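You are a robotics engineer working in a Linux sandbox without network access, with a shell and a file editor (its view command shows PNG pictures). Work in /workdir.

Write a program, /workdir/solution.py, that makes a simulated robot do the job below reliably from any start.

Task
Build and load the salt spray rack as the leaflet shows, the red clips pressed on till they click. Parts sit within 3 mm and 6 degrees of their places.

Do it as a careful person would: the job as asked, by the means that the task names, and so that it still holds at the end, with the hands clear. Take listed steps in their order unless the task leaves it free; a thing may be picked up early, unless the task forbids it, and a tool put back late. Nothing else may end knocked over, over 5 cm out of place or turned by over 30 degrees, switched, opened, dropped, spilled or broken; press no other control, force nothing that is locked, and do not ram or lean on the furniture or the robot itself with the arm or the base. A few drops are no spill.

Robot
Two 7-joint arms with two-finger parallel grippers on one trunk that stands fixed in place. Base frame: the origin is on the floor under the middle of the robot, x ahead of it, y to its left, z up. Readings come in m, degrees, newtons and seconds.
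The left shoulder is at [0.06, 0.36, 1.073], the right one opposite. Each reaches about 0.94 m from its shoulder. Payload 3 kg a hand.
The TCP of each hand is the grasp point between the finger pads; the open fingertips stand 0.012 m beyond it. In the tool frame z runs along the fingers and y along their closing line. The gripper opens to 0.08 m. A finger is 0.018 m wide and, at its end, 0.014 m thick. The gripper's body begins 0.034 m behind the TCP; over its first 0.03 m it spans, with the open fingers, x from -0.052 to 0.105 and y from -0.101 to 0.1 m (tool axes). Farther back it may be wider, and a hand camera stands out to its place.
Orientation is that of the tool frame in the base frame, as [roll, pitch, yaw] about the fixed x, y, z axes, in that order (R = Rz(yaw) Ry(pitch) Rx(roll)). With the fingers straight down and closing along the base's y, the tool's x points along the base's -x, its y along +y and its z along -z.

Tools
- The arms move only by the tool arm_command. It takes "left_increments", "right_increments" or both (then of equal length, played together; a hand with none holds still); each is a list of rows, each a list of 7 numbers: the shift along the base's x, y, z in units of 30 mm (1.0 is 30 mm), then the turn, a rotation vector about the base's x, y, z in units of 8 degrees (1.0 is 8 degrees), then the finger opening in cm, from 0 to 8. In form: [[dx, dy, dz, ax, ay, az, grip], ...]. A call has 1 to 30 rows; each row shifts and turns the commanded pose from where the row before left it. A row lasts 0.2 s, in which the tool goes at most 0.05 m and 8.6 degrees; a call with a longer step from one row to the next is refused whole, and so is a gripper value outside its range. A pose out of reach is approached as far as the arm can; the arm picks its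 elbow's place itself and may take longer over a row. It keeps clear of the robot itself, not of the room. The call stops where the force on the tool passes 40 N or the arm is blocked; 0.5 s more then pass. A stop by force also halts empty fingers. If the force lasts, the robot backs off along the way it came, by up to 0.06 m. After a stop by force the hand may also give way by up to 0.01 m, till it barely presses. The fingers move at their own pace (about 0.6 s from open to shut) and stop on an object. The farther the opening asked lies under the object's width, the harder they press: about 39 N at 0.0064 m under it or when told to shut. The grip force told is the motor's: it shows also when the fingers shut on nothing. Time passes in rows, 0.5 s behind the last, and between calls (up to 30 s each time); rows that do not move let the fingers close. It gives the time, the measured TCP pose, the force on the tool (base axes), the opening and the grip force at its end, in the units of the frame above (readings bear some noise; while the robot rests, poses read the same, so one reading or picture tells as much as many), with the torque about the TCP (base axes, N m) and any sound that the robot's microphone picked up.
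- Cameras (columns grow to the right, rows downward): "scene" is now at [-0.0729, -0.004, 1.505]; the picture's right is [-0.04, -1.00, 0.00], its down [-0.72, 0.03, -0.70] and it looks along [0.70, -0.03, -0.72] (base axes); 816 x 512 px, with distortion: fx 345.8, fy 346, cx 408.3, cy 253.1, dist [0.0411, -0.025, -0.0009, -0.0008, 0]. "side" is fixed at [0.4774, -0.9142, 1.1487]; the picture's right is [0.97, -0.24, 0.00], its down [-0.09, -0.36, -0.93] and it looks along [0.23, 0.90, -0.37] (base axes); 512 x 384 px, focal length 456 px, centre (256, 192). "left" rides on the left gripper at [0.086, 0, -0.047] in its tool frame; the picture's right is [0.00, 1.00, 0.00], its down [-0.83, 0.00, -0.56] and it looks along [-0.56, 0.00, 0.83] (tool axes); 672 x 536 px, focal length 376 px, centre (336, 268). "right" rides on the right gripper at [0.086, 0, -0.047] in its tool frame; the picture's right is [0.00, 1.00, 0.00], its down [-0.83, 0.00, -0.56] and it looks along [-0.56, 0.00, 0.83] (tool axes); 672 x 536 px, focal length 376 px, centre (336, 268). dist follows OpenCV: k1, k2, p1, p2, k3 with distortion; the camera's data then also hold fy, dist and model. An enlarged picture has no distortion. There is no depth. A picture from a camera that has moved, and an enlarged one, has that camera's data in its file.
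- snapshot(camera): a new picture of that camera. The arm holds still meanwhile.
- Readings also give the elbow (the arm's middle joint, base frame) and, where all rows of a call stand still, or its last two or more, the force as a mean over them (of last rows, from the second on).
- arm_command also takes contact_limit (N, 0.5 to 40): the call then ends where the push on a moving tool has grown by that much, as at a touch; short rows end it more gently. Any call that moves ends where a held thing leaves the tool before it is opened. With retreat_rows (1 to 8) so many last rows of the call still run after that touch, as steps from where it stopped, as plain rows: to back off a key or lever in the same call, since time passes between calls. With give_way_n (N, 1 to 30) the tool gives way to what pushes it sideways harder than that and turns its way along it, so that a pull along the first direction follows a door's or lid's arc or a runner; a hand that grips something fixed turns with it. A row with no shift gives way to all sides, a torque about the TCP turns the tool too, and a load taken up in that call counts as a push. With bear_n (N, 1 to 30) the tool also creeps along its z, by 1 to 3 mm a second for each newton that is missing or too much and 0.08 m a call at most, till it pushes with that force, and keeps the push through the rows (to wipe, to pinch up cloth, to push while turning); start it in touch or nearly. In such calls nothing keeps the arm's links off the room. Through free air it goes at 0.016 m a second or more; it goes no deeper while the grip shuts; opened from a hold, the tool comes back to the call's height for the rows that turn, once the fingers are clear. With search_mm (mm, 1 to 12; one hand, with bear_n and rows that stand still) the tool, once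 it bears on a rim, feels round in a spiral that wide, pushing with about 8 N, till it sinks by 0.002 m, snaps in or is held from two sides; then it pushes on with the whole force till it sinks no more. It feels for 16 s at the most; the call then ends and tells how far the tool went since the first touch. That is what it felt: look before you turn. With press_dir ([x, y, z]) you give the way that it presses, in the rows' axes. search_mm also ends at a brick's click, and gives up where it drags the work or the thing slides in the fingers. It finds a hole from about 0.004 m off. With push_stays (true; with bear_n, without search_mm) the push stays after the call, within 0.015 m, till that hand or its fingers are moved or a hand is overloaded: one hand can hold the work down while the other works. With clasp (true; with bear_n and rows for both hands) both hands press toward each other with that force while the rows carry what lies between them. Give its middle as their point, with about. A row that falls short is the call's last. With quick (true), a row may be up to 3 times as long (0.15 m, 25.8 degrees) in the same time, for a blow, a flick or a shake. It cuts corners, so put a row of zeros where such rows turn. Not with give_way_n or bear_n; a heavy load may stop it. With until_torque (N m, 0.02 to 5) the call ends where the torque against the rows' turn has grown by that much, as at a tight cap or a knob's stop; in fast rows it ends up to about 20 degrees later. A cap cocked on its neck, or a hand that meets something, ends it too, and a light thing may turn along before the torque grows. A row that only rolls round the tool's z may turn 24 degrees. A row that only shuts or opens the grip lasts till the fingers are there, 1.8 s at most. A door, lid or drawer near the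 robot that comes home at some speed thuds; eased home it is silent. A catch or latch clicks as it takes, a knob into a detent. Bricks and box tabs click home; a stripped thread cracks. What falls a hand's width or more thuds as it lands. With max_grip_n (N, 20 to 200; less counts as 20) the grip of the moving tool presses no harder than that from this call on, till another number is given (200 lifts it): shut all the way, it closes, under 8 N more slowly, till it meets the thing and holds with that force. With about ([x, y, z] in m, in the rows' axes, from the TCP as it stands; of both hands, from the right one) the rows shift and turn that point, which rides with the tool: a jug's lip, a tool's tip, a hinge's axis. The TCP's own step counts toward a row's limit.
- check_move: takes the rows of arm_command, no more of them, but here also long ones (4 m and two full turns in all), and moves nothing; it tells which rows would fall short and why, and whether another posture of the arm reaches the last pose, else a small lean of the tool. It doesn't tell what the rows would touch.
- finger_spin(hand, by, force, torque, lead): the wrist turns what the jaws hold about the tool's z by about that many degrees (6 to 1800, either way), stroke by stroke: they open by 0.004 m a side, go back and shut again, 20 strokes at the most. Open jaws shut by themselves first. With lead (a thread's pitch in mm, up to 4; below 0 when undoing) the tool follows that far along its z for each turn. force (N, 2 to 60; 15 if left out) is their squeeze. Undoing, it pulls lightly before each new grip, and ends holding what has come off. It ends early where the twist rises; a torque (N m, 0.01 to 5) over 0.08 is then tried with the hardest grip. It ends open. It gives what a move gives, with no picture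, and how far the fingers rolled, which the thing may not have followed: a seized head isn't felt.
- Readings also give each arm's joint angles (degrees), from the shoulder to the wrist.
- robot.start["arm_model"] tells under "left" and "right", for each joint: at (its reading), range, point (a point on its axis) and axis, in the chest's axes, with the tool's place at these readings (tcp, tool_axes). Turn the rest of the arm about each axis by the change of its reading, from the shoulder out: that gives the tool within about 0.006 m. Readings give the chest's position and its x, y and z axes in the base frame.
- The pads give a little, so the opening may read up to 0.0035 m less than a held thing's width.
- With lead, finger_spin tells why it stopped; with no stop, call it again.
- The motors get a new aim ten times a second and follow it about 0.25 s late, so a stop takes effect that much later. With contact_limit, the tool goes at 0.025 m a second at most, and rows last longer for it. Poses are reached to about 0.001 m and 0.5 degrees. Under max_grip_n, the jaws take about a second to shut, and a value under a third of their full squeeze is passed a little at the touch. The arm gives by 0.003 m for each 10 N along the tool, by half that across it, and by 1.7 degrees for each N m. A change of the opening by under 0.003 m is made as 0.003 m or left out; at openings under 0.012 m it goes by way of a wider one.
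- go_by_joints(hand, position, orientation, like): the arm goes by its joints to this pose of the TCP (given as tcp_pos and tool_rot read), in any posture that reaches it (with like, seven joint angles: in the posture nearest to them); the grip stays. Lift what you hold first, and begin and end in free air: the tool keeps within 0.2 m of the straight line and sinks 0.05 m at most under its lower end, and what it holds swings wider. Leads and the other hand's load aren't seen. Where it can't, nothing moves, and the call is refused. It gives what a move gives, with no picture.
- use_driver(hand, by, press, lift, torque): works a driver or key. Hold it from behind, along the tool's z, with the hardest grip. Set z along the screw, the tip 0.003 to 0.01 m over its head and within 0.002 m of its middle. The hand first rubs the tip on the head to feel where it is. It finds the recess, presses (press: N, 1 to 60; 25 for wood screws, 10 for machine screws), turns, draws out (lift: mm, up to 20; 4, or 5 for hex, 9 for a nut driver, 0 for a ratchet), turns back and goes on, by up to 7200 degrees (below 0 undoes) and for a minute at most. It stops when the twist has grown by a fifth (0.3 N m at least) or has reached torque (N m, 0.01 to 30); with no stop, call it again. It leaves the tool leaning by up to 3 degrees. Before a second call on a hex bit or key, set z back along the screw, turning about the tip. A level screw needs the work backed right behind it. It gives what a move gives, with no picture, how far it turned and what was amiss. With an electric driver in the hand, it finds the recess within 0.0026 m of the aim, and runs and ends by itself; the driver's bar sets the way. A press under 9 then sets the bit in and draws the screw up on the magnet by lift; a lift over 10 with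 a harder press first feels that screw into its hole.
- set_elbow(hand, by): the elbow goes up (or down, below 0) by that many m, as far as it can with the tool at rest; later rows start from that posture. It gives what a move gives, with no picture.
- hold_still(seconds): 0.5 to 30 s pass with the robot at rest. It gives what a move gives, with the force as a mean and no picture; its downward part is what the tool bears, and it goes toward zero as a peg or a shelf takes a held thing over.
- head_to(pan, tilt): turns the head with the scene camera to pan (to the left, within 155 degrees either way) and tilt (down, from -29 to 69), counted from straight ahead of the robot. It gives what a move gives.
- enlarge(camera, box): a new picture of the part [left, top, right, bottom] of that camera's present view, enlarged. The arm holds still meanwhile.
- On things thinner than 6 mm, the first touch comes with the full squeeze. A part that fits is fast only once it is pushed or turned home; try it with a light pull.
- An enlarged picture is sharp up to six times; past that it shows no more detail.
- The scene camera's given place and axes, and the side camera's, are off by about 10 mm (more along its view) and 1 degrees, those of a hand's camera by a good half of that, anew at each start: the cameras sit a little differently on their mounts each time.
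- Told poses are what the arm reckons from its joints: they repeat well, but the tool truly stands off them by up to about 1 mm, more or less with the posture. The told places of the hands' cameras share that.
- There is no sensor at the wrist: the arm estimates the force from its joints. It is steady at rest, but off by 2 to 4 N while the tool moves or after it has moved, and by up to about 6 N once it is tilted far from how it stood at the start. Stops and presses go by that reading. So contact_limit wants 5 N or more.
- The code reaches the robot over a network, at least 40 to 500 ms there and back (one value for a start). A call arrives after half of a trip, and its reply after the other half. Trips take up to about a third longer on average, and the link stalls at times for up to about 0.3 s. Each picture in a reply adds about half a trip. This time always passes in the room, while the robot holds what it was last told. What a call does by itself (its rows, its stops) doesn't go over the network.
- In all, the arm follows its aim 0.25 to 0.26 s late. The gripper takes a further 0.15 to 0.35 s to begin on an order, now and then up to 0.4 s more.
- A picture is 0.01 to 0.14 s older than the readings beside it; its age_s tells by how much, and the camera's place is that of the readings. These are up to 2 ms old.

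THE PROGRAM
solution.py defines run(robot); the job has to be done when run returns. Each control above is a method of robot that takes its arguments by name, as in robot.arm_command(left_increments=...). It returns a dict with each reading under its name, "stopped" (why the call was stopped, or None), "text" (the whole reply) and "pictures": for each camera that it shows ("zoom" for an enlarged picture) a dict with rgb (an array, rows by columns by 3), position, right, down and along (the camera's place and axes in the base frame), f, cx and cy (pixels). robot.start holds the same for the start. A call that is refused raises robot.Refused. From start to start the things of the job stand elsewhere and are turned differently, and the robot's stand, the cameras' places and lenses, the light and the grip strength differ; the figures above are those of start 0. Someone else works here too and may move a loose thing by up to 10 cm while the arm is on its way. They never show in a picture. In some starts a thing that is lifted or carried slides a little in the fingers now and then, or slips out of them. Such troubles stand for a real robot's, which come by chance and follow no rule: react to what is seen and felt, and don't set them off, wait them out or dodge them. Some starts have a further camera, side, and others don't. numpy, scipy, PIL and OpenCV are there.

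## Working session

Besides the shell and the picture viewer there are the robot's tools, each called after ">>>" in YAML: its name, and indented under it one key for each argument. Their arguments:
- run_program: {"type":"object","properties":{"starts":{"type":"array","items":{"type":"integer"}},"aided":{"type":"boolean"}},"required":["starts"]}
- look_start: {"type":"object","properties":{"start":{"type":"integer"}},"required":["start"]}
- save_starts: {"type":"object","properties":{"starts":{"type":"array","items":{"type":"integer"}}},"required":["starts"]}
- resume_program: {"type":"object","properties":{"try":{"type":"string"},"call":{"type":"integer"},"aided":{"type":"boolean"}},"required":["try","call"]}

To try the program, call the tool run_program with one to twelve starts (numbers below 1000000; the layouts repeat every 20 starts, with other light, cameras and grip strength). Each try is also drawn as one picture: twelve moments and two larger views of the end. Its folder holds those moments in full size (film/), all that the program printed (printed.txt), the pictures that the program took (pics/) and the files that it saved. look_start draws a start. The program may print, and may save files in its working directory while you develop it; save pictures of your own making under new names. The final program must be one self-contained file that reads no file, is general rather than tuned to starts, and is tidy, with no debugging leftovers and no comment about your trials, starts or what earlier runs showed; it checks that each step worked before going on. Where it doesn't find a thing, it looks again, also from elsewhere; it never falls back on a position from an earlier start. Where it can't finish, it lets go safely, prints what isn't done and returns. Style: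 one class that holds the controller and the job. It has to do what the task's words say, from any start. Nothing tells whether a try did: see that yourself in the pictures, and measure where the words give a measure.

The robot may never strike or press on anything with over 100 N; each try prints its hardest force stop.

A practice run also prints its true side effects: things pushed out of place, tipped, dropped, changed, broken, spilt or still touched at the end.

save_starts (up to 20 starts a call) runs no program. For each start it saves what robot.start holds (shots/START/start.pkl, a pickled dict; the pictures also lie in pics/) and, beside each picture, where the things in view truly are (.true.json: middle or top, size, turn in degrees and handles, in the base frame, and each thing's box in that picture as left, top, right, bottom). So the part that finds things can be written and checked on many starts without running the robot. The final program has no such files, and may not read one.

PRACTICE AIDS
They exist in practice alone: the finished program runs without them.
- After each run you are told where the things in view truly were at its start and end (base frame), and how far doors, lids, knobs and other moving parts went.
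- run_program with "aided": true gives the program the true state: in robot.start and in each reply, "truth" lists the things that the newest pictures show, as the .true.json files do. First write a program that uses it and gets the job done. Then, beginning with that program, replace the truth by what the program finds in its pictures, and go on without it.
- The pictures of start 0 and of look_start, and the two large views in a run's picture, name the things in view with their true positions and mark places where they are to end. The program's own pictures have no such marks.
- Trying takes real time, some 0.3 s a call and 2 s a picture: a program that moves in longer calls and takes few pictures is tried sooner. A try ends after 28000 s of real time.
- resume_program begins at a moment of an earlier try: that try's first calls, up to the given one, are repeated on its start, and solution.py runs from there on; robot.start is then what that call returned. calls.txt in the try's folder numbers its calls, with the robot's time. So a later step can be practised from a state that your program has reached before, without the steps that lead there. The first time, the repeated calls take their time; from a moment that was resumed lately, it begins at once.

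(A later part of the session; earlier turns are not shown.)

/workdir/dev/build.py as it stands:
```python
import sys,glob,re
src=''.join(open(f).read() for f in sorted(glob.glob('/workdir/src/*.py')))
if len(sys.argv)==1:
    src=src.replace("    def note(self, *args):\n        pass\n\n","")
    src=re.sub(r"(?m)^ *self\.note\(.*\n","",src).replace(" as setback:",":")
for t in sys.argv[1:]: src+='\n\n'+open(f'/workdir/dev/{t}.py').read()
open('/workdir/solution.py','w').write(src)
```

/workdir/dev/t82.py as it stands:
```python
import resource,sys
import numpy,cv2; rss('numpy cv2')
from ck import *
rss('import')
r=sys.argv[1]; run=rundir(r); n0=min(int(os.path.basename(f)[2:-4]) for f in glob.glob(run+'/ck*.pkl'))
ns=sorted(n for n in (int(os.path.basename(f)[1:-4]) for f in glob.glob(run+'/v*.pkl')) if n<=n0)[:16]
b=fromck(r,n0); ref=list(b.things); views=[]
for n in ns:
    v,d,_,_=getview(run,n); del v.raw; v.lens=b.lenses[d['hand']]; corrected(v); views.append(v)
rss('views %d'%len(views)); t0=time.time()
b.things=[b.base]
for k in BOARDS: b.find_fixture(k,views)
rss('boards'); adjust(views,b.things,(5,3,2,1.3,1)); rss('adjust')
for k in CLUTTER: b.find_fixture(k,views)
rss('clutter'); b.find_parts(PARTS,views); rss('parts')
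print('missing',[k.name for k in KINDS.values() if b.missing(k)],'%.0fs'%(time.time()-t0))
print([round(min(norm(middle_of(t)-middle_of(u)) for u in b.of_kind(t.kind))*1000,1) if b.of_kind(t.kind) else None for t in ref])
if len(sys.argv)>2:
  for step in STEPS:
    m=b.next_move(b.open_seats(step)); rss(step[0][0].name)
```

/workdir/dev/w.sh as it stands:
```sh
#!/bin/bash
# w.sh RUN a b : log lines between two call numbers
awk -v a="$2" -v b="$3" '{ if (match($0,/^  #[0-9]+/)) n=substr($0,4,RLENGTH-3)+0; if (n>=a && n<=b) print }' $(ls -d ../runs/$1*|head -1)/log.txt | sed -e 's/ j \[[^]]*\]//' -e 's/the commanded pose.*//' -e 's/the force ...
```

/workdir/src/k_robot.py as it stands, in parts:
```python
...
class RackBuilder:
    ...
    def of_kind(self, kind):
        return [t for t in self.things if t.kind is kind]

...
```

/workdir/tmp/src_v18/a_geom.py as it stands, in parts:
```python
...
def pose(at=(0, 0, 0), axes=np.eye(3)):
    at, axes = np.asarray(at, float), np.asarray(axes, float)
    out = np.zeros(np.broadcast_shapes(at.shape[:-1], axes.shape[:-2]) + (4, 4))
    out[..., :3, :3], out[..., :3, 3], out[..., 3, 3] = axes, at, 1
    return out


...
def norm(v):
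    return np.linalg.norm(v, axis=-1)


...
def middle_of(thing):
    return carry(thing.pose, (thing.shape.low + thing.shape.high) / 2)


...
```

```bash
cd /workdir/dev && cat ../tmp/o1.txt | tail -1; cat >> t82.py <<'E'
if os.environ.get('V'):
    for t in ref:
        u=min(b.of_kind(t.kind),key=lambda u:norm(middle_of(t)-middle_of(u)))
        if norm(middle_of(t)-middle_of(u))>0.003: print(t.kind.name,np.round(middle_of(t),4),np.round(middle_of(u),4),np.round(t.pose[2,:3],2),np.round(u.pose[2,:3],2))
E
V=1 OMP_NUM_THREADS=1 python t82.py 047_start203 | tail -4; grep -n "TAKE.* bar\|confirm bar" ../runs/047_start203/log.txt | head; python ov.py 047_start203 13 15 17 19
```

```text
parts                  now 208 peak 323 MB missing [] 52s [0.0, 0.2, 0.2, 0.2, 0.6, 1.4, 0.2, 0.2, 0.5, 0.2, 0.1, 0.2, 0.1, 0.3, 0.2, 0.1, 0.4, 0.2, 0.2, 0.1, 0.2] 
leaflet [ 1.0787 -0.0294  0.8707] [ 1.0792 -0.0234  0.8707] [-0.  0.  1.] [-0. -0.  1.]
tub [ 1.0113 -0.4963  0.8101] [ 1.0178 -0.4854  0.81  ] [-0.  0.  1.] [-0. -0.  1.]
rag [0.8972 0.5427 0.7724] [0.924  0.5433 0.7724] [-0. -0.  1.] [0. 0. 1.]
bar [0.8718 0.3472 0.7531] [0.8757 0.3564 0.7584] [0.15 0.04 0.99] [0.63 0.05 0.77]
95:TAKE left bar cost 3.3 lean 20 give -4 lift 0.0 open 43 at [0.755 0.345 0.775]
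99:   confirm bar share 0.96 moved [-0.2  0.3 -0.1] [0.5 2.2 0.1]
122:TAKE left bar cost 6.8 lean 18 give -8 lift 0.0 open 38 at [0.859 0.303 0.765]
126:   confirm bar share 0.95 moved [ 0.2 -0.1  0.3] [ 0.5  0.7 -0.1]
158:TAKE left bar cost 0.0 lean 4 give 0 lift 0.0 open 34 at [0.739 0.002 0.838]
162:   confirm bar share 0.96 moved [ 0.   0.3 -0.3] [0.1 0.3 0. ]
```

View /workdir/tmp/a.png

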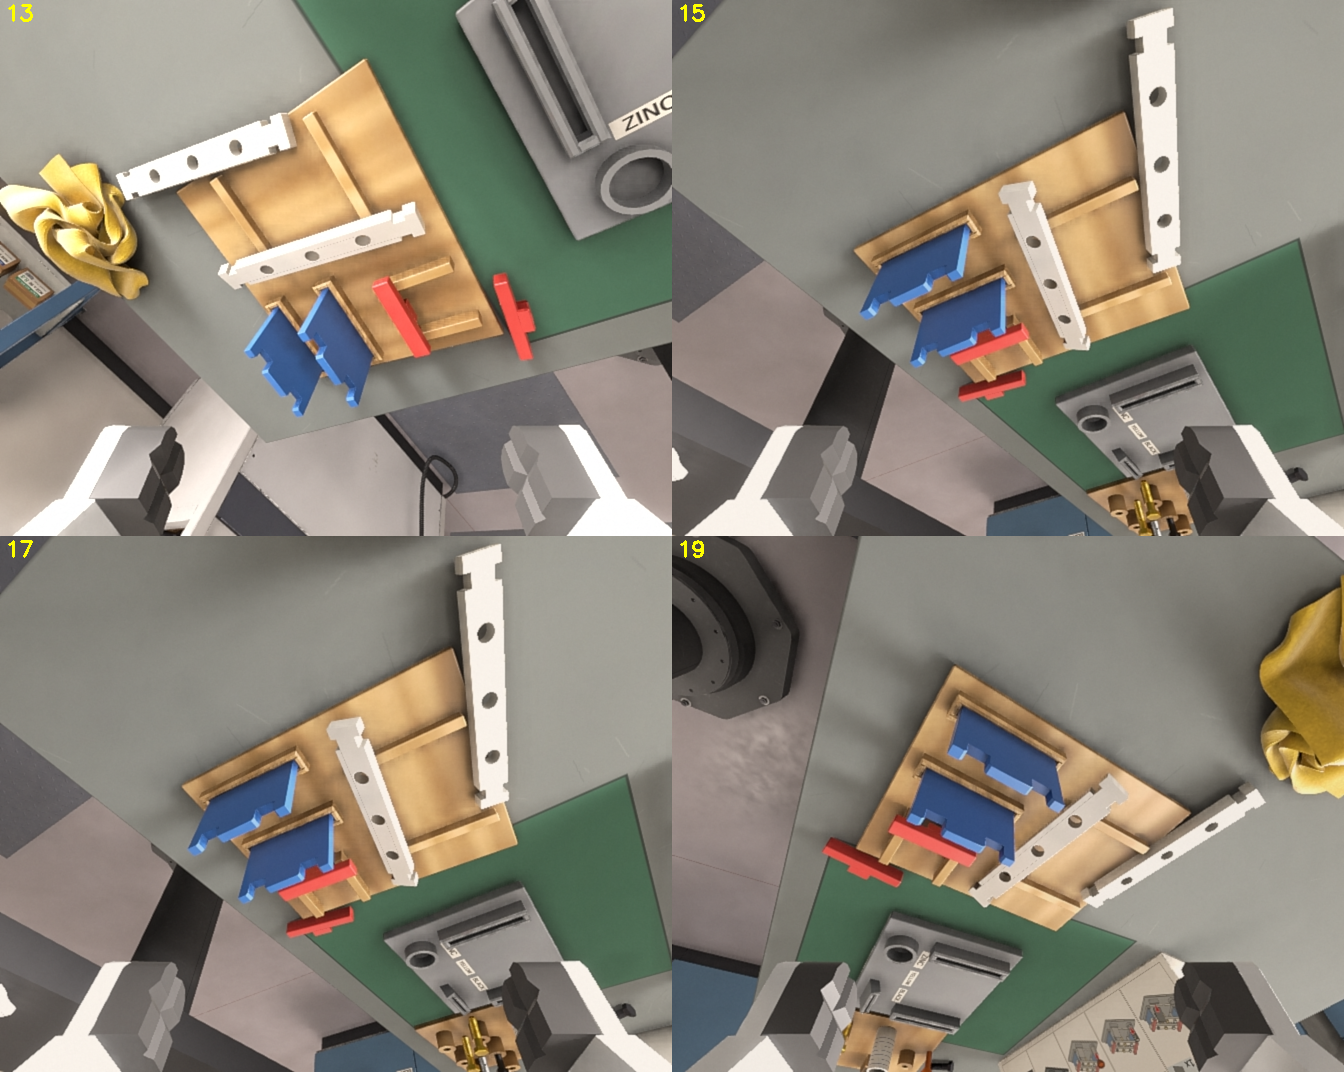

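```bash
cd /workdir/dev && python build.py tail_dev && echo '{"resume":"/workdir/runs/051_start222/ck56.pkl","force":true,"verify":true,"stop":4}' > ../tmp/cfg.json
```

```text
(no output)
```

>>> resume_program:
  try: "051_start222"
  call: 56

```text
start 222: the program ran to its end; ended at 350 s after 110 calls; force stops 0; side effects: none; picture: runs/055_start222/film.png
truly, at the start (base frame, m): rack cheek middle [0.697, 0.305, 0.785], turned -88.0 degrees; hanger bar middle [0.805, 0.254, 0.764], turned -97.0 degrees; rack cheek middle [0.699, 0.24, 0.785], turned -88.0 degrees; hanger bar middle [0.868, 0.226, 0.764], turned -88.0 degrees; zinc sample bolt middle [0.584, -0.323, 0.766], turned 166.0 degrees; zinc sample bolt middle [0.686, -0.45, 0.766], turned -126.0 degrees; passivated sample bolt middle [0.671, -0.172, 0.748], turned 64.0 degrees; passivated sample bolt middle [0.725, -0.208, 0.774], turned 89.0 degrees; oxide sample bolt middle [0.74, -0.313, 0.774], turned -104.0 degrees; oxide sample bolt middle [0.629, -0.297, 0.774], turned 68.0 degrees; fog collector middle [0.785, -0.24, 0.778], turned -90.0 degrees; fog funnel middle [0.919, -0.331, 0.771], turned -154.0 degrees; reference panel middle [0.785, -0.378, 0.783], turned -90.0 degrees; locking clip middle [0.606, 0.198, 0.748], turned -2.0 degrees; locking clip middle [0.62, 0.071, 0.748], turned -39.0 degrees; specimen board middle [0.75, -0.31, 0.756], turned -90.0 degrees
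truly, at the end (base frame, m): rack cheek middle [0.817, 0.035, 0.791], turned 90.0 degrees; hanger bar middle [0.792, -0.05, 0.822], turned -90.0 degrees; rack cheek middle [0.818, -0.135, 0.791], turned 90.0 degrees; hanger bar middle [0.843, -0.05, 0.822], turned 90.0 degrees; zinc sample bolt middle [0.584, -0.323, 0.766], turned 166.0 degrees; zinc sample bolt middle [0.686, -0.45, 0.766], turned -126.0 degrees; passivated sample bolt middle [0.671, -0.172, 0.748], turned 63.0 degrees; passivated sample bolt middle [0.725, -0.208, 0.774], turned 89.0 degrees; oxide sample bolt middle [0.74, -0.313, 0.774], turned -104.0 degrees; oxide sample bolt middle [0.629, -0.297, 0.774], turned 68.0 degrees; fog collector middle [0.785, -0.24, 0.778], turned -90.0 degrees; fog funnel middle [0.919, -0.331, 0.771], turned -154.0 degrees; reference panel middle [0.785, -0.378, 0.783], turned -90.0 degrees; locking clip middle [0.606, 0.198, 0.748], turned -2.0 degrees; locking clip middle [0.62, 0.071, 0.748], turned -39.0 degrees
SETBACK #139 the bar slid in the fingers
STUCK stop
seated 4 of 15, calls 166, sim 350 s, real 239 s
```

```bash
cd /workdir/dev && ./w.sh 055_start222 56 125 | grep -v "look\|^  #" | cut -c1-160; echo '{"resume":"/workdir/runs/047_start204/ck55.pkl","force":true,"stop":3}' > ../tmp/cfg.json
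```

```text
   base base share 0.64 moved [ 0.5 -0.  -0.1] [-0.  0.  0.]
   sits cheek share 0.90 moved [5.7 0.  8.8] [  0.  -11.6   0.3]
   base base share 0.84 moved [ 0.2 -0.1  0.1] [-0.  0.  0.]
   sits cheek share 0.92 moved [ 5.7 -0.   8.8] [  0.1 -11.5   0.6]
CHECKPOINT 68
TAKE right cheek cost 0.3 lean 1 give 0 lift 0.0 open 16 at [ 0.82  -0.134  0.822]
   confirm cheek share 0.96 moved [-0.6  0.2  0.1] [-0.1  0.1 -0. ]
   held cheek share 0.94 moved [0.5 0.3 0.4] [ 0.8 -0.6  0.1]
PUT  seat cost 0.1 lean 11 give 0 lift 0.0 open 16 at [ 0.818 -0.134  0.813]
   held cheek share 0.94 moved [ 0.3  0.2 -0. ] [ 0.7 -0.  -0. ]
   base base share 0.83 moved [-0.3  0.2  0.1] [ 0. -0. -0.]
   inserted short 1.1 miss [-0.4  0.5 -1.1] [-0.1  0.1  0.1]
   base base share 0.83 moved [ 0.  -0.2 -0. ] [ 0. -0.  0.]
   base base share 0.79 moved [ 0.1 -0.2  0. ] [-0.  0. -0.]
   sits cheek share 0.85 moved [-0.4 -0.1  0.1] [ 0.2 -0.3  0.1]
CHECKPOINT 89
TAKE left cheek cost 0.7 lean 20 give 0 lift 0.0 open 16 at [0.697 0.306 0.809]
   confirm cheek share 0.93 moved [-0.2 -1.2 -0.1] [-0.3 -0.1  0.2]
   held cheek share 0.95 moved [0.2 0.1 0.3] [ 0.  -0.3 -0.2]
PUT  seat cost 0.4 lean 20 give 0 lift 0.0 open 16 at [0.816 0.036 0.814]
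   held cheek share 0.94 moved [ 0.3  0.  -0. ] [-0.  -0.2  0. ]
   base base share 0.85 moved [-0.3 -0.6  0.1] [-0.  -0.  -0.1]
   inserted short 0.8 miss [-0.1 -0.  -0.8] [-0.1 -0.1  0. ]
   base base share 0.86 moved [-0.1 -0.1 -0.1] [ 0. -0. -0.]
   base base share 0.79 moved [ 0.3 -0.4 -0.2] [0. 0. 0.]
   sits cheek share 0.77 moved [-0.6  0.4  0.2] [-0.7 -0.2 -0.3]
CHECKPOINT 114
TAKE left bar cost 2.5 lean 20 give 0 lift 0.0 open 34 at [0.807 0.281 0.774]
   confirm bar share 0.96 moved [ 0.3 -1.2  0.8] [-0.   0.3 -0.1]
   held bar share 0.93 moved [0.  0.3 0.1] [-0.  -0.2 -0.3]
PUT  seat cost 1.6 lean 20 give 0 lift 0.0 open 34 at [ 0.791 -0.025  0.832]
   held bar share 0.93 moved [0.1 0.1 0. ] [ 0.  -0.   0.1]
   base base share 0.84 moved [0.3 0.3 0.1] [ 0.1  0.  -0.1]
   host cheek share 0.73 moved [-0.2 -0.2  0.1] [-0.1  0.2 -0. ]
   host cheek share 0.92 moved [ 0.3 -0.3  0. ] [0.3 0.2 0.2]
```

>>> resume_program:
  try: "047_start204"
  call: 55

```text
start 204: the program ran to its end; ended at 369 s after 105 calls; force stops 0; side effects: none; picture: runs/056_start204/film.png
truly, at the start (base frame, m): rack cheek middle [0.631, 0.29, 0.785], turned -98.0 degrees; hanger bar middle [0.728, 0.19, 0.764], turned -98.0 degrees; rack cheek middle [0.622, 0.226, 0.785], turned -98.0 degrees; hanger bar middle [0.785, 0.182, 0.764], turned -98.0 degrees; zinc sample bolt middle [0.89, -0.312, 0.766], turned 45.0 degrees; zinc sample bolt middle [0.659, -0.496, 0.766], turned 158.0 degrees; passivated sample bolt middle [0.603, -0.27, 0.774], turned 52.0 degrees; passivated sample bolt middle [0.665, -0.29, 0.774], turned -90.0 degrees; oxide sample bolt middle [0.721, -0.324, 0.774], turned -53.0 degrees; oxide sample bolt middle [0.579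, -0.508, 0.766], turned 15.0 degrees; fog collector middle [0.729, -0.256, 0.778], turned 80.0 degrees; fog funnel middle [0.735, -0.558, 0.771], turned -131.0 degrees; reference panel middle [0.735, -0.428, 0.783], turned -90.0 degrees; locking clip middle [0.878, 0.159, 0.748], turned 165.0 degrees; locking clip middle [0.592, 0.01, 0.748], turned 99.0 degrees; specimen board middle [0.7, -0.36, 0.756], turned -90.0 degrees
truly, at the end (base frame, m): rack cheek middle [0.768, -0.015, 0.791], turned -90.0 degrees; hanger bar middle [0.732, 0.189, 0.764], turned -98.0 degrees; rack cheek middle [0.768, -0.185, 0.791], turned 90.0 degrees; hanger bar middle [0.794, -0.101, 0.822], turned -90.0 degrees; zinc sample bolt middle [0.89, -0.312, 0.766], turned 45.0 degrees; zinc sample bolt middle [0.659, -0.496, 0.766], turned 158.0 degrees; passivated sample bolt middle [0.603, -0.27, 0.774], turned 52.0 degrees; passivated sample bolt middle [0.665, -0.29, 0.774], turned -90.0 degrees; oxide sample bolt middle [0.721, -0.324, 0.774], turned -53.0 degrees; oxide sample bolt middle [0.579, -0.508, 0.766], turned 15.0 degrees; fog collector middle [0.729, -0.256, 0.778], turned 80.0 degrees; fog funnel middle [0.735, -0.558, 0.771], turned -131.0 degrees; reference panel middle [0.735, -0.428, 0.783], turned -90.0 degrees; locking clip middle [0.878, 0.159, 0.748], turned 165.0 degrees; locking clip middle [0.592, 0.01, 0.748], turned 99.0 degrees; specimen board middle [0.7, -0.36, 0.756], turned -90.0 degrees
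SETBACK #72 the cheek did not go in
SETBACK #80 the cheek did not go in
SETBACK #85 the cheek did not get down to the bench
SETBACK #127 the bar could go nowhere in that grip
SETBACK #131 the bar is not where it was
STUCK stop
seated 3 of 15, calls 160, sim 369 s, real 239 s
```

```bash
cd /workdir/dev && ./w.sh 056_start204 55 160 | grep -v "look\|^  #" | cut -c1-160; echo '{}' > ../tmp/cfg.json
```

```text
   confirm cheek share 0.94 moved [0.5 0.3 0.3] [-0.1 -0.2 -0.1]
   held cheek share 0.84 moved [ 1.  -0.1  0.1] [-0.1 -0.9 -0.2]
PUT  seat cost 0.1 lean 9 give 0 lift 0.0 open 16 at [ 0.768 -0.015  0.813]
   held cheek share 0.85 moved [-0.   0.  -0.3] [0.1 0.2 0. ]
   base base share 0.87 moved [-0.5  1.7  0.5] [-0.1 -0.1  0. ]
   inserted short 8.6 miss [-0.4 -0.1 -8.6] [ 0.   0.2 -0.2]
   inserted short 8.6 miss [-0.   0.  -8.6] [-0.1  0.1  0.2]
SETBACK #72 the cheek did not go in
PUT  seat cost 9.1 lean 9 give 0 lift 0.0 open 16 at [ 0.768 -0.014  0.814]
   held cheek share 0.85 moved [-0.1  0.  -0.2] [ 0.   0.3 -0. ]
   base base share 0.85 moved [-0.4 -0.2  0. ] [-0. -0.  0.]
   inserted short 7.9 miss [-0.8  0.1 -7.9] [-0.2 -0.   0.2]
   inserted short 7.9 miss [-0.2  0.2 -7.9] [-0.2  0.1  0.2]
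SETBACK #80 the cheek did not go in
PUT  park cost 14.1 lean 9 give 0 lift 0.0 open 16 at [0.71  0.341 0.8  ]
   held cheek share 0.84 moved [-0.1  0.1  0. ] [ 0.2 -0.   0.1]
SETBACK #85 the cheek did not get down to the bench
PUT  park cost 14.1 lean 9 give 0 lift 0.0 open 16 at [0.77  0.341 0.8  ]
   held cheek share 0.84 moved [-0.  0. -0.] [-0. -0.  0.]
CHECKPOINT 92
TAKE left cheek cost 3.6 lean 0 give 0 lift 0.0 open 16 at [0.799 0.341 0.792]
   confirm cheek share 0.92 moved [1.9 0.1 0.8] [ 0.4  0.1 -0.4]
   held cheek share 0.90 moved [-0.2  0.1 -0.1] [ 0.   0.3 -0.1]
PUT  seat cost 1.9 lean 0 give 0 lift 0.0 open 16 at [ 0.739 -0.014  0.806]
   held cheek share 0.90 moved [0.3 0.1 0.1] [0.1 0.  0.2]
   base base share 0.89 moved [ 0.2  0.3 -0.3] [ 0.  -0.   0.1]
   inserted short 0.6 miss [ 0.3  0.1 -0.6] [ 0.1  0.2 -0.3]
   base base share 0.90 moved [-0.1 -0.1  0.2] [-0.  0.  0.]
   base base share 0.82 moved [ 0.3 -0.1 -0.6] [0.  0.1 0.1]
   sits cheek share 0.87 moved [0.3 0.1 0.8] [ 0.1 -0.   0.1]
CHECKPOINT 113
TAKE right bar cost 3.4 lean 30 give 0 lift 0.0 open 34 at [0.725 0.165 0.774]
   confirm bar share 0.93 moved [ 1.1 -0.8  1.3] [ 0.1 -0.3 -0.3]
   held bar share 0.77 moved [-1.  -5.8 14.5] [1.1 0.2 0.2]
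PUT None
SETBACK #127 the bar could go nowhere in that grip
CHECKPOINT 128
TAKE right bar cost 5.2 lean 12 give -4 lift 0.0 open 34 at [0.722 0.14  0.787]
   confirm bar share 0.51 moved [-0.5  0.5 -0. ] [ 0.9 -0.3  1.3]
SETBACK #131 the bar is not where it was
CHECKPOINT 132
   recheck frame board share 0.69 moved [-0.6 -0.1 -0. ] [-0.1 -0.1 -0. ]
   base base share 0.81 moved [ 0.1 -0.5 -0.1] [-0.  -0.  -0.1]
   sits bar share 0.22 moved [ 0.5  0.3 11.7] [-0.9  2.5  0.1]
   sits bar share 0.26 moved [ 0.5 -0.9 12.1] [ 0.2  0.4 -0.8]
TAKE left bar cost 5.7 lean 30 give 0 lift 0.0 open 34 at [0.793 0.229 0.774]
   confirm bar share 0.91 moved [-0.5 -0.8  0.8] [-0.1 -0.2  0.2]
   held bar share 0.84 moved [-0.8  0.5 -0.6] [ 0.9  0.1 -1.1]
PUT  seat cost 2.2 lean 31 give 0 lift 0.0 open 34 at [ 0.794 -0.053  0.833]
   held bar share 0.84 moved [0.2 0.1 0. ] [-0.  -0.   0.2]
   base base share 0.89 moved [-0.4  0.3  0.4] [ 0.  -0.   0.1]
   host cheek share 0.79 moved [ 0.1 -0.8  0. ] [ 0.1 -0.   0.1]
   host cheek share 0.93 moved [-0.  -0.1  0.1] [ 0.   0.1 -0. ]
   inserted short 12.5 miss [ -1.2  -0.5 -12.5] [-0.3  0.1  0.2]
   inserted short 11.5 miss [  1.3   1.1 -11.5] [-0.3  0.3  0.1]
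   inserted short 0.6 miss [-0.1 -0.9 -0.6] [ 0.1 -0.2  0.1]
   base base share 0.82 moved [-0.1 -0.  -0.2] [0.  0.  0.1]
   sits bar share 0.92 moved [ 0.1 -1.1  0.5] [ 0.  -0.3  0.1]
CHECKPOINT 158
STUCK stop
seated 3 of 15, calls 160, sim 369 s, real 239 s
```

```bash
cd /workdir && rm -rf tmp/src_v19 && cp -r src tmp/src_v19 && python dev/build.py && python dev/lint.py && python dev/build.py tail_dev && cat tmp/cfg.json && df -h /workdir | tail -1
```

```text
long []
{}
/dev/vda        252G   16G   66G  20% /
```

>>> run_program:
  starts: [228,229,230,231,232,233,234,235,236,237]

```text
start 228: the program ran to its end; ended at 812 s after 384 calls; force stops 0; side effects: none; picture: runs/057_start228/film.png
truly, at the start (base frame, m): rack cheek middle [0.608, 0.349, 0.785], turned -83.0 degrees; hanger bar middle [0.729, 0.326, 0.764], turned -86.0 degrees; rack cheek middle [0.617, 0.285, 0.785], turned -83.0 degrees; hanger bar middle [0.879, 0.223, 0.746], turned 91.0 degrees; zinc sample bolt middle [0.551, -0.315, 0.766], turned 163.0 degrees; zinc sample bolt middle [0.636, -0.343, 0.774], turned -53.0 degrees; passivated sample bolt middle [0.55, -0.181, 0.766], turned 3.0 degrees; passivated sample bolt middle [0.656, -0.142, 0.753], turned 173.0 degrees; oxide sample bolt middle [0.681, -0.239, 0.774], turned 5.0 degrees; oxide sample bolt middle [0.79, -0.335, 0.774], turned -116.0 degrees; fog collector middle [0.738, -0.152, 0.778], turned 124.0 degrees; fog funnel middle [0.786, -0.23, 0.779], turned 9.0 degrees; reference panel middle [0.735, -0.328, 0.783], turned -90.0 degrees; locking clip middle [0.529, 0.249, 0.75], turned -160.0 degrees; locking clip middle [0.574, -0.007, 0.748], turned -84.0 degrees; frame board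 middle [0.684, 0.273, 0.751], turned -83.0 degrees
truly, at the end (base frame, m): rack cheek middle [0.768, -0.085, 0.791], turned 90.0 degrees; hanger bar middle [0.795, 0.0, 0.822], turned -90.0 degrees; rack cheek middle [0.768, 0.085, 0.791], turned 90.0 degrees; hanger bar middle [0.743, -0.001, 0.822], turned 90.0 degrees; zinc sample bolt middle [0.794, 0.05, 0.81], turned 149.0 degrees; zinc sample bolt middle [0.743, 0.048, 0.81], turned -150.0 degrees; passivated sample bolt middle [0.794, 0.0, 0.81], turned -90.0 degrees; passivated sample bolt middle [0.742, -0.001, 0.81], turned -149.0 degrees; oxide sample bolt middle [0.743, -0.051, 0.81], turned 91.0 degrees; oxide sample bolt middle [0.794, -0.051, 0.81], turned 150.0 degrees; fog collector middle [0.68, 0.07, 0.784], turned 57.0 degrees; fog funnel middle [0.68, 0.071, 0.811], turned -40.0 degrees; reference panel middle [0.686, -0.055, 0.79], turned -90.0 degrees; locking clip middle [0.768, 0.085, 0.83], turned 90.0 degrees; locking clip middle [0.768, -0.085, 0.83], turned 90.0 degrees
survey done, missing []
seated 15 of 15, calls 384, sim 812 s, real 1059 s

start 229: the program ran to its end; ended at 938 s after 389 calls; force stops 0; side effects: none; picture: runs/057_start229/film.png
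truly, at the start (base frame, m): rack cheek middle [0.661, 0.305, 0.785], turned -84.0 degrees; hanger bar middle [0.779, 0.232, 0.764], turned -84.0 degrees; rack cheek middle [0.667, 0.24, 0.785], turned -84.0 degrees; hanger bar middle [0.881, 0.242, 0.757], turned 126.0 degrees; zinc sample bolt middle [0.587, -0.292, 0.766], turned -45.0 degrees; zinc sample bolt middle [0.74, -0.369, 0.774], turned 161.0 degrees; passivated sample bolt middle [0.633, -0.178, 0.766], turned 40.0 degrees; passivated sample bolt middle [0.736, -0.254, 0.774], turned -117.0 degrees; oxide sample bolt middle [0.769, -0.304, 0.774], turned 160.0 degrees; oxide sample bolt middle [0.831, -0.37, 0.774], turned -162.0 degrees; fog collector middle [0.785, -0.24, 0.778], turned -90.0 degrees; fog funnel middle [0.946, -0.275, 0.771], turned -79.0 degrees; reference panel middle [0.785, -0.378, 0.783], turned -90.0 degrees; locking clip middle [0.78, 0.366, 0.748], turned 71.0 degrees; locking clip middle [0.631, -0.032, 0.748], turned 160.0 degrees; frame board middle [0.734, 0.227, 0.751], turned -84.0 degrees
truly, at the end (base frame, m): rack cheek middle [0.818, 0.035, 0.791], turned 90.0 degrees; hanger bar middle [0.792, -0.051, 0.822], turned -90.0 degrees; rack cheek middle [0.818, -0.135, 0.791], turned 90.0 degrees; hanger bar middle [0.844, -0.05, 0.822], turned -90.0 degrees; zinc sample bolt middle [0.844, 0.0, 0.81], turned -30.0 degrees; zinc sample bolt middle [0.792, 0.0, 0.81], turned -150.0 degrees; passivated sample bolt middle [0.845, -0.05, 0.81], turned -150.0 degrees; passivated sample bolt middle [0.793, -0.051, 0.81], turned 30.0 degrees; oxide sample bolt middle [0.845, -0.1, 0.81], turned -150.0 degrees; oxide sample bolt middle [0.792, -0.101, 0.81], turned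 -90.0 degrees; fog collector middle [0.73, 0.02, 0.784], turned 134.0 degrees; fog funnel middle [0.73, 0.02, 0.81], turned -46.0 degrees; reference panel middle [0.736, -0.105, 0.79], turned -90.0 degrees; locking clip middle [0.818, 0.035, 0.83], turned -90.0 degrees; locking clip middle [0.818, -0.135, 0.83], turned -90.0 degrees
survey done, missing []
SETBACK #52 the cheek did not go in
SETBACK #60 the cheek did not go in
SETBACK #137 the bar slid in the fingers
SETBACK #207 the hand was stopped on its way
seated 15 of 15, calls 389, sim 938 s, real 1188 s

start 230: the program ran to its end; ended at 771 s after 327 calls; force stops 0; side effects: none; picture: runs/057_start230/film.png
truly, at the start (base frame, m): rack cheek middle [0.643, 0.443, 0.785], turned -95.0 degrees; hanger bar middle [0.745, 0.347, 0.764], turned -95.0 degrees; rack cheek middle [0.637, 0.378, 0.785], turned -95.0 degrees; hanger bar middle [0.893, 0.356, 0.751], turned -10.0 degrees; zinc sample bolt middle [0.553, -0.061, 0.766], turned -136.0 degrees; zinc sample bolt middle [0.653, -0.339, 0.766], turned -35.0 degrees; passivated sample bolt middle [0.602, -0.168, 0.774], turned 159.0 degrees; passivated sample bolt middle [0.667, -0.107, 0.774], turned 55.0 degrees; oxide sample bolt middle [0.661, -0.173, 0.774], turned -179.0 degrees; oxide sample bolt middle [0.601, -0.242, 0.774], turned -44.0 degrees; fog collector middle [0.735, -0.14, 0.778], turned -90.0 degrees; fog funnel middle [0.87, -0.16, 0.771], turned -52.0 degrees; reference panel middle [0.735, -0.278, 0.783], turned -90.0 degrees; locking clip middle [0.627, 0.319, 0.763], turned -95.0 degrees; locking clip middle [0.568, -0.004, 0.748], turned 84.0 degrees; specimen board middle [0.7, -0.21, 0.756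], turned -90.0 degrees
truly, at the end (base frame, m): rack cheek middle [0.768, 0.135, 0.791], turned -90.0 degrees; hanger bar middle [0.793, 0.051, 0.822], turned -90.0 degrees; rack cheek middle [0.768, -0.035, 0.791], turned -90.0 degrees; hanger bar middle [0.742, 0.051, 0.822], turned -90.0 degrees; zinc sample bolt middle [0.793, 0.102, 0.81], turned -150.0 degrees; zinc sample bolt middle [0.742, 0.1, 0.81], turned -150.0 degrees; passivated sample bolt middle [0.794, 0.051, 0.81], turned -150.0 degrees; passivated sample bolt middle [0.743, 0.051, 0.81], turned 30.0 degrees; oxide sample bolt middle [0.793, 0.002, 0.81], turned -150.0 degrees; oxide sample bolt middle [0.742, 0.001, 0.81], turned -90.0 degrees; fog collector middle [0.68, 0.12, 0.784], turned 45.0 degrees; fog funnel middle [0.68, 0.12, 0.811], turned -24.0 degrees; reference panel middle [0.685, -0.005, 0.79], turned 90.0 degrees; locking clip middle [0.768, -0.035, 0.83], turned 90.0 degrees; locking clip middle [0.768, 0.135, 0.83], turned -90.0 degrees; frame board middle [0.7, 0.352, 0.751], turned -95.0 degrees
survey done, missing []
seated 15 of 15, calls 327, sim 771 s, real 970 s

start 231: the program ran to its end; ended at 1152 s after 456 calls; force stops 0; side effects: none; picture: runs/057_start231/film.png
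truly, at the start (base frame, m): rack cheek middle [0.696, 0.449, 0.785], turned -88.0 degrees; hanger bar middle [0.807, 0.405, 0.764], turned 81.0 degrees; rack cheek middle [0.699, 0.384, 0.785], turned -88.0 degrees; hanger bar middle [0.908, 0.423, 0.752], turned 109.0 degrees; zinc sample bolt middle [0.686, -0.3, 0.748], turned -65.0 degrees; zinc sample bolt middle [0.749, -0.301, 0.766], turned 95.0 degrees; passivated sample bolt middle [0.645, -0.018, 0.766], turned 18.0 degrees; passivated sample bolt middle [0.74, -0.043, 0.753], turned -162.0 degrees; oxide sample bolt middle [0.716, -0.134, 0.774], turned -1.0 degrees; oxide sample bolt middle [0.685, -0.181, 0.774], turned -125.0 degrees; fog collector middle [0.785, -0.09, 0.778], turned -90.0 degrees; fog funnel middle [0.868, -0.255, 0.779], turned 1.0 degrees; reference panel middle [0.785, -0.228, 0.783], turned -90.0 degrees; locking clip middle [0.696, 0.324, 0.763], turned -88.0 degrees; locking clip middle [0.624, 0.235, 0.75], turned -106.0 degrees; specimen board middle [0.75, -0.16, 0.756], turned -90.0 degrees
truly, at the end (base frame, m): rack cheek middle [0.818, 0.015, 0.791], turned 90.0 degrees; hanger bar middle [0.844, 0.099, 0.822], turned 90.0 degrees; rack cheek middle [0.818, 0.185, 0.791], turned -90.0 degrees; hanger bar middle [0.792, 0.101, 0.822], turned 90.0 degrees; zinc sample bolt middle [0.843, 0.15, 0.81], turned -92.0 degrees; zinc sample bolt middle [0.792, 0.15, 0.81], turned 150.0 degrees; passivated sample bolt middle [0.844, 0.099, 0.81], turned -150.0 degrees; passivated sample bolt middle [0.793, 0.101, 0.81], turned -92.0 degrees; oxide sample bolt middle [0.792, 0.051, 0.81], turned 90.0 degrees; oxide sample bolt middle [0.844, 0.05, 0.81], turned -90.0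 degrees; fog collector middle [0.73, 0.17, 0.784], turned -123.0 degrees; fog funnel middle [0.729, 0.17, 0.81], turned 27.0 degrees; reference panel middle [0.736, 0.045, 0.79], turned -90.0 degrees; locking clip middle [0.818, 0.015, 0.83], turned 90.0 degrees; locking clip middle [0.818, 0.185, 0.83], turned 90.0 degrees
survey done, missing []
SETBACK #105 the bar did not come up
seated 15 of 15, calls 456, sim 1152 s, real 1367 s

start 232: the program ran to its end; ended at 943 s after 406 calls; force stops 0; side effects: none; picture: runs/057_start232/film.png
truly, at the start (base frame, m): rack cheek middle [0.617, 0.343, 0.785], turned -85.0 degrees; hanger bar middle [0.734, 0.269, 0.764], turned -85.0 degrees; rack cheek middle [0.623, 0.279, 0.785], turned -85.0 degrees; hanger bar middle [0.884, 0.221, 0.746], turned 93.0 degrees; zinc sample bolt middle [0.535, -0.239, 0.746], turned -93.0 degrees; zinc sample bolt middle [0.725, -0.405, 0.766], turned -54.0 degrees; passivated sample bolt middle [0.564, -0.138, 0.766], turned -20.0 degrees; passivated sample bolt middle [0.665, -0.19, 0.774], turned -90.0 degrees; oxide sample bolt middle [0.732, -0.261, 0.774], turned 99.0 degrees; oxide sample bolt middle [0.628, -0.234, 0.774], turned 136.0 degrees; fog collector middle [0.714, -0.169, 0.778], turned 61.0 degrees; fog funnel middle [0.887, -0.217, 0.771], turned 42.0 degrees; reference panel middle [0.735, -0.328, 0.783], turned -90.0 degrees; locking clip middle [0.82, 0.279, 0.756], turned 8.0 degrees; locking clip middle [0.586, -0.062, 0.748], turned 17.0 degrees; specimen board middle [0.7, -0.26, 0.756], turned -90.0 degrees
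truly, at the end (base frame, m): rack cheek middle [0.768, -0.085, 0.791], turned 90.0 degrees; hanger bar middle [0.794, -0.001, 0.822], turned -90.0 degrees; rack cheek middle [0.768, 0.085, 0.791], turned 90.0 degrees; hanger bar middle [0.742, 0.0, 0.822], turned 90.0 degrees; zinc sample bolt middle [0.743, 0.05, 0.81], turned 30.0 degrees; zinc sample bolt middle [0.794, 0.049, 0.81], turned -90.0 degrees; passivated sample bolt middle [0.742, 0.0, 0.81], turned -91.0 degrees; passivated sample bolt middle [0.794, 0.0, 0.81], turned 90.0 degrees; oxide sample bolt middle [0.793, -0.051, 0.81], turned 150.0 degrees; oxide sample bolt middle [0.742, -0.051, 0.81], turned 90.0 degrees; fog collector middle [0.68, 0.07, 0.784], turned -161.0 degrees; fog funnel middle [0.68, 0.07, 0.811], turned 55.0 degrees; reference panel middle [0.686, -0.055, 0.79], turned 90.0 degrees; locking clip middle [0.768, -0.085, 0.83], turned 90.0 degrees; locking clip middle [0.768, 0.085, 0.83], turned -90.0 degrees
survey done, missing []
SETBACK #228 the yellow bolt did not come up
SETBACK #284 the zinc bolt could go nowhere in that grip
SETBACK #291 the zinc bolt did not come up
SETBACK #320 the zinc bolt slid in the fingers
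seated 15 of 15, calls 406, sim 943 s, real 1182 s

start 233: the program ran to its end; ended at 874 s after 372 calls; force stops 0; side effects: none; picture: runs/057_start233/film.png
truly, at the start (base frame, m): rack cheek middle [0.627, 0.286, 0.785], turned -90.0 degrees; hanger bar middle [0.737, 0.201, 0.764], turned -90.0 degrees; rack cheek middle [0.627, 0.221, 0.785], turned -90.0 degrees; hanger bar middle [0.902, 0.166, 0.746], turned 96.0 degrees; zinc sample bolt middle [0.573, -0.36, 0.774], turned -17.0 degrees; zinc sample bolt middle [0.741, -0.435, 0.766], turned 126.0 degrees; passivated sample bolt middle [0.592, -0.203, 0.774], turned 129.0 degrees; passivated sample bolt middle [0.665, -0.24, 0.774], turned -90.0 degrees; oxide sample bolt middle [0.665, -0.31, 0.774], turned -90.0 degrees; oxide sample bolt middle [0.785, -0.458, 0.748], turned -3.0 degrees; fog collector middle [0.712, -0.242, 0.778], turned -145.0 degrees; fog funnel middle [0.624, -0.471, 0.771], turned -130.0 degrees; reference panel middle [0.735, -0.378, 0.783], turned -90.0 degrees; locking clip middle [0.803, 0.207, 0.756], turned 131.0 degrees; locking clip middle [0.58, 0.027, 0.748], turned -26.0 degrees; specimen board middle [0.7, -0.31, 0.756], turned -90.0 degrees
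truly, at the end (base frame, m): rack cheek middle [0.768, 0.035, 0.791], turned 90.0 degrees; hanger bar middle [0.794, -0.05, 0.822], turned -90.0 degrees; rack cheek middle [0.768, -0.135, 0.791], turned -90.0 degrees; hanger bar middle [0.743, -0.051, 0.822], turned 90.0 degrees; zinc sample bolt middle [0.794, 0.0, 0.81], turned -89.0 degrees; zinc sample bolt middle [0.743, -0.001, 0.81], turned -90.0 degrees; passivated sample bolt middle [0.743, -0.051, 0.81], turned 90.0 degrees; passivated sample bolt middle [0.794, -0.05, 0.81], turned 90.0 degrees; oxide sample bolt middle [0.794, -0.1, 0.81], turned -31.0 degrees; oxide sample bolt middle [0.742, -0.1, 0.81], turned -90.0 degrees; fog collector middle [0.68, 0.02, 0.784], turned 2.0 degrees; fog funnel middle [0.68, 0.02, 0.811], turned 116.0 degrees; reference panel middle [0.685, -0.105, 0.79], turned 90.0 degrees; locking clip middle [0.768, 0.035, 0.83], turned -90.0 degrees; locking clip middle [0.768, -0.135, 0.83], turned 90.0 degrees; specimen board middle [0.7, -0.31, 0.756], turned -90.0 degrees
survey done, missing []
seated 15 of 15, calls 372, sim 874 s, real 1121 s

start 234: the program ran to its end; ended at 1113 s after 403 calls; force stops 0; side effects: none; picture: runs/057_start234/film.png
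truly, at the start (base frame, m): rack cheek middle [0.677, 0.426, 0.785], turned -85.0 degrees; hanger bar middle [0.794, 0.351, 0.764], turned -85.0 degrees; rack cheek middle [0.683, 0.362, 0.785], turned -85.0 degrees; hanger bar middle [0.935, 0.327, 0.746], turned 75.0 degrees; zinc sample bolt middle [0.815, -0.273, 0.774], turned 66.0 degrees; zinc sample bolt middle [0.685, -0.311, 0.774], turned -16.0 degrees; passivated sample bolt middle [0.672, -0.149, 0.774], turned -8.0 degrees; passivated sample bolt middle [0.715, -0.14, 0.774], turned -90.0 degrees; oxide sample bolt middle [0.732, -0.244, 0.774], turned 93.0 degrees; oxide sample bolt middle [0.593, -0.081, 0.766], turned -93.0 degrees; fog collector middle [0.761, -0.114, 0.778], turned 2.0 degrees; fog funnel middle [0.893, -0.252, 0.757], turned 176.0 degrees; reference panel middle [0.785, -0.278, 0.783], turned -90.0 degrees; locking clip middle [0.608, 0.275, 0.752], turned -175.0 degrees; locking clip middle [0.635, 0.177, 0.748], turned 91.0 degrees; frame board middle [0.75, 0.347, 0.751], turned -85.0 degrees
truly, at the end (base frame, m): rack cheek middle [0.818, 0.135, 0.791], turned -90.0 degrees; hanger bar middle [0.844, 0.05, 0.822], turned 90.0 degrees; rack cheek middle [0.818, -0.035, 0.791], turned 90.0 degrees; hanger bar middle [0.793, 0.05, 0.822], turned -90.0 degrees; zinc sample bolt middle [0.844, 0.1, 0.81], turned 150.0 degrees; zinc sample bolt middle [0.792, 0.1, 0.81], turned 30.0 degrees; passivated sample bolt middle [0.793, 0.05, 0.81], turned 30.0 degrees; passivated sample bolt middle [0.844, 0.05, 0.81], turned -90.0 degrees; oxide sample bolt middle [0.845, 0.0, 0.81], turned 150.0 degrees; oxide sample bolt middle [0.793, -0.001, 0.81], turned -150.0 degrees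; fog collector middle [0.73, 0.12, 0.784], turned -7.0 degrees; fog funnel middle [0.73, 0.12, 0.811], turned 159.0 degrees; reference panel middle [0.735, -0.005, 0.79], turned -90.0 degrees; locking clip middle [0.818, 0.135, 0.83], turned -90.0 degrees; locking clip middle [0.818, -0.035, 0.83], turned -90.0 degrees
survey done, missing []
SETBACK #183 the clip is not where it was
seated 15 of 15, calls 403, sim 1113 s, real 1296 s

start 235: the program ran to its end; ended at 784 s after 361 calls; force stops 0; side effects: none; picture: runs/057_start235/film.png
truly, at the start (base frame, m): rack cheek middle [0.641, 0.344, 0.785], turned -88.0 degrees; hanger bar middle [0.723, 0.31, 0.761], turned -84.0 degrees; rack cheek middle [0.643, 0.279, 0.785], turned -88.0 degrees; hanger bar middle [0.812, 0.264, 0.764], turned -88.0 degrees; zinc sample bolt middle [0.538, 0.003, 0.766], turned 85.0 degrees; zinc sample bolt middle [0.664, -0.403, 0.766], turned 37.0 degrees; passivated sample bolt middle [0.546, -0.144, 0.766], turned 119.0 degrees; passivated sample bolt middle [0.694, -0.142, 0.766], turned -15.0 degrees; oxide sample bolt middle [0.689, -0.249, 0.774], turned -105.0 degrees; oxide sample bolt middle [0.768, -0.411, 0.766], turned -106.0 degrees; fog collector middle [0.735, -0.19, 0.778], turned -90.0 degrees; fog funnel middle [0.56, -0.258, 0.771], turned 63.0 degrees; reference panel middle [0.735, -0.328, 0.783], turned -90.0 degrees; locking clip middle [0.64, 0.218, 0.763], turned -88.0 degrees; locking clip middle [0.565, 0.195, 0.748], turned -163.0 degrees; frame board middle [0.709, 0.261, 0.751], turned -88.0 degrees
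truly, at the end (base frame, m): rack cheek middle [0.768, -0.085, 0.791], turned 90.0 degrees; hanger bar middle [0.742, 0.001, 0.822], turned 90.0 degrees; rack cheek middle [0.768, 0.085, 0.791], turned -90.0 degrees; hanger bar middle [0.795, 0.0, 0.822], turned -90.0 degrees; zinc sample bolt middle [0.794, 0.05, 0.81], turned -151.0 degrees; zinc sample bolt middle [0.742, 0.051, 0.81], turned 90.0 degrees; passivated sample bolt middle [0.795, 0.0, 0.81], turned 89.0 degrees; passivated sample bolt middle [0.742, 0.001, 0.81], turned -90.0 degrees; oxide sample bolt middle [0.795, -0.05, 0.81], turned 150.0 degrees; oxide sample bolt middle [0.742, -0.049, 0.81], turned -149.0 degrees; fog collector middle [0.68, 0.07, 0.784], turned 0.0 degrees; fog funnel middle [0.68, 0.07, 0.81], turned 30.0 degrees; reference panel middle [0.685, -0.055, 0.79], turned 90.0 degrees; locking clip middle [0.768, -0.085, 0.83], turned 90.0 degrees; locking clip middle [0.768, 0.085, 0.83], turned -90.0 degrees
survey done, missing []
SETBACK #105 the fingers did not close well on the bar
SETBACK #147 the clip did not get down to the bench
SETBACK #152 the clip did not get down to the bench
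SETBACK #157 the clip did not get down to the bench
seated 15 of 15, calls 361, sim 784 s, real 1007 s

start 236: the program ran to its end; ended at 1191 s after 444 calls; force stops 0; side effects: none; picture: runs/057_start236/film.png
truly, at the start (base frame, m): rack cheek middle [0.687, 0.332, 0.785], turned -82.0 degrees; hanger bar middle [0.807, 0.262, 0.764], turned -82.0 degrees; rack cheek middle [0.696, 0.267, 0.785], turned -82.0 degrees; hanger bar middle [0.904, 0.25, 0.751], turned -82.0 degrees; zinc sample bolt middle [0.619, -0.47, 0.766], turned -172.0 degrees; zinc sample bolt middle [0.751, -0.448, 0.766], turned -45.0 degrees; passivated sample bolt middle [0.655, -0.24, 0.774], turned -90.0 degrees; passivated sample bolt middle [0.715, -0.24, 0.774], turned -90.0 degrees; oxide sample bolt middle [0.797, -0.307, 0.774], turned -101.0 degrees; oxide sample bolt middle [0.677, -0.472, 0.766], turned 180.0 degrees; fog collector middle [0.752, -0.174, 0.767], turned -163.0 degrees; fog funnel middle [0.896, -0.299, 0.771], turned 50.0 degrees; reference panel middle [0.785, -0.378, 0.783], turned -90.0 degrees; locking clip middle [0.612, 0.253, 0.748], turned 1.0 degrees; locking clip middle [0.636, -0.142, 0.748], turned -12.0 degrees; specimen board middle [0.75, -0.31, 0.756], turned -90.0 degrees
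truly, at the end (base frame, m): rack cheek middle [0.819, 0.035, 0.791], turned 90.0 degrees; hanger bar middle [0.792, -0.05, 0.822], turned -90.0 degrees; rack cheek middle [0.818, -0.135, 0.791], turned -90.0 degrees; hanger bar middle [0.844, -0.05, 0.822], turned -90.0 degrees; zinc sample bolt middle [0.845, 0.0, 0.81], turned 30.0 degrees; zinc sample bolt middle [0.793, 0.001, 0.81], turned -90.0 degrees; passivated sample bolt middle [0.792, -0.05, 0.81], turned -90.0 degrees; passivated sample bolt middle [0.845, -0.05, 0.81], turned 90.0 degrees; oxide sample bolt middle [0.844, -0.1, 0.81], turned -30.0 degrees; oxide sample bolt middle [0.791, -0.099, 0.81], turned 150.0 degrees; fog collector middle [0.73, 0.02, 0.784], turned 150.0 degrees; fog funnel middle [0.729, 0.02, 0.811], turned 73.0 degrees; reference panel middle [0.735, -0.105, 0.79], turned -90.0 degrees; locking clip middle [0.818, -0.135, 0.83], turned 90.0 degrees; locking clip middle [0.819, 0.035, 0.83], turned 89.0 degrees
survey done, missing []
SETBACK #180 the fingers met something beside the clip
SETBACK #197 the clip is not where it was
seated 15 of 15, calls 444, sim 1191 s, real 1394 s

start 237: the program ran to its end; ended at 872 s after 334 calls; force stops 0; side effects: none; picture: runs/057_start237/film.png
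truly, at the start (base frame, m): rack cheek middle [0.678, 0.464, 0.785], turned -89.0 degrees; hanger bar middle [0.79, 0.381, 0.764], turned -89.0 degrees; rack cheek middle [0.68, 0.399, 0.785], turned -89.0 degrees; hanger bar middle [0.848, 0.382, 0.764], turned -89.0 degrees; zinc sample bolt middle [0.603, -0.185, 0.766], turned 175.0 degrees; zinc sample bolt middle [0.694, -0.226, 0.774], turned 28.0 degrees; passivated sample bolt middle [0.609, -0.069, 0.766], turned -144.0 degrees; passivated sample bolt middle [0.715, -0.09, 0.774], turned -90.0 degrees; oxide sample bolt middle [0.801, -0.134, 0.774], turned -176.0 degrees; oxide sample bolt middle [0.92, -0.244, 0.766], turned 52.0 degrees; fog collector middle [0.785, -0.09, 0.778], turned -90.0 degrees; fog funnel middle [0.859, -0.123, 0.779], turned -96.0 degrees; reference panel middle [0.785, -0.228, 0.783], turned -90.0 degrees; locking clip middle [0.676, 0.338, 0.763], turned -89.0 degrees; locking clip middle [0.629, 0.214, 0.748], turned -45.0 degrees; specimen board middle [0.75, -0.16, 0.756], turned -90.0 degrees
truly, at the end (base frame, m): rack cheek middle [0.818, 0.185, 0.791], turned 90.0 degrees; hanger bar middle [0.844, 0.101, 0.822], turned -90.0 degrees; rack cheek middle [0.818, 0.015, 0.791], turned -90.0 degrees; hanger bar middle [0.792, 0.101, 0.822], turned 90.0 degrees; zinc sample bolt middle [0.844, 0.151, 0.81], turned 151.0 degrees; zinc sample bolt middle [0.792, 0.151, 0.81], turned 30.0 degrees; passivated sample bolt middle [0.845, 0.1, 0.81], turned 90.0 degrees; passivated sample bolt middle [0.792, 0.101, 0.81], turned 150.0 degrees; oxide sample bolt middle [0.845, 0.051, 0.81], turned -150.0 degrees; oxide sample bolt middle [0.792, 0.051, 0.81], turned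 90.0 degrees; fog collector middle [0.73, 0.169, 0.784], turned -119.0 degrees; fog funnel middle [0.73, 0.169, 0.811], turned -68.0 degrees; reference panel middle [0.736, 0.045, 0.79], turned -90.0 degrees; locking clip middle [0.818, 0.015, 0.83], turned 90.0 degrees; locking clip middle [0.818, 0.185, 0.83], turned 90.0 degrees
survey done, missing []
SETBACK #257 the fingers met something beside the black bolt
seated 15 of 15, calls 334, sim 871 s, real 1029 s
```

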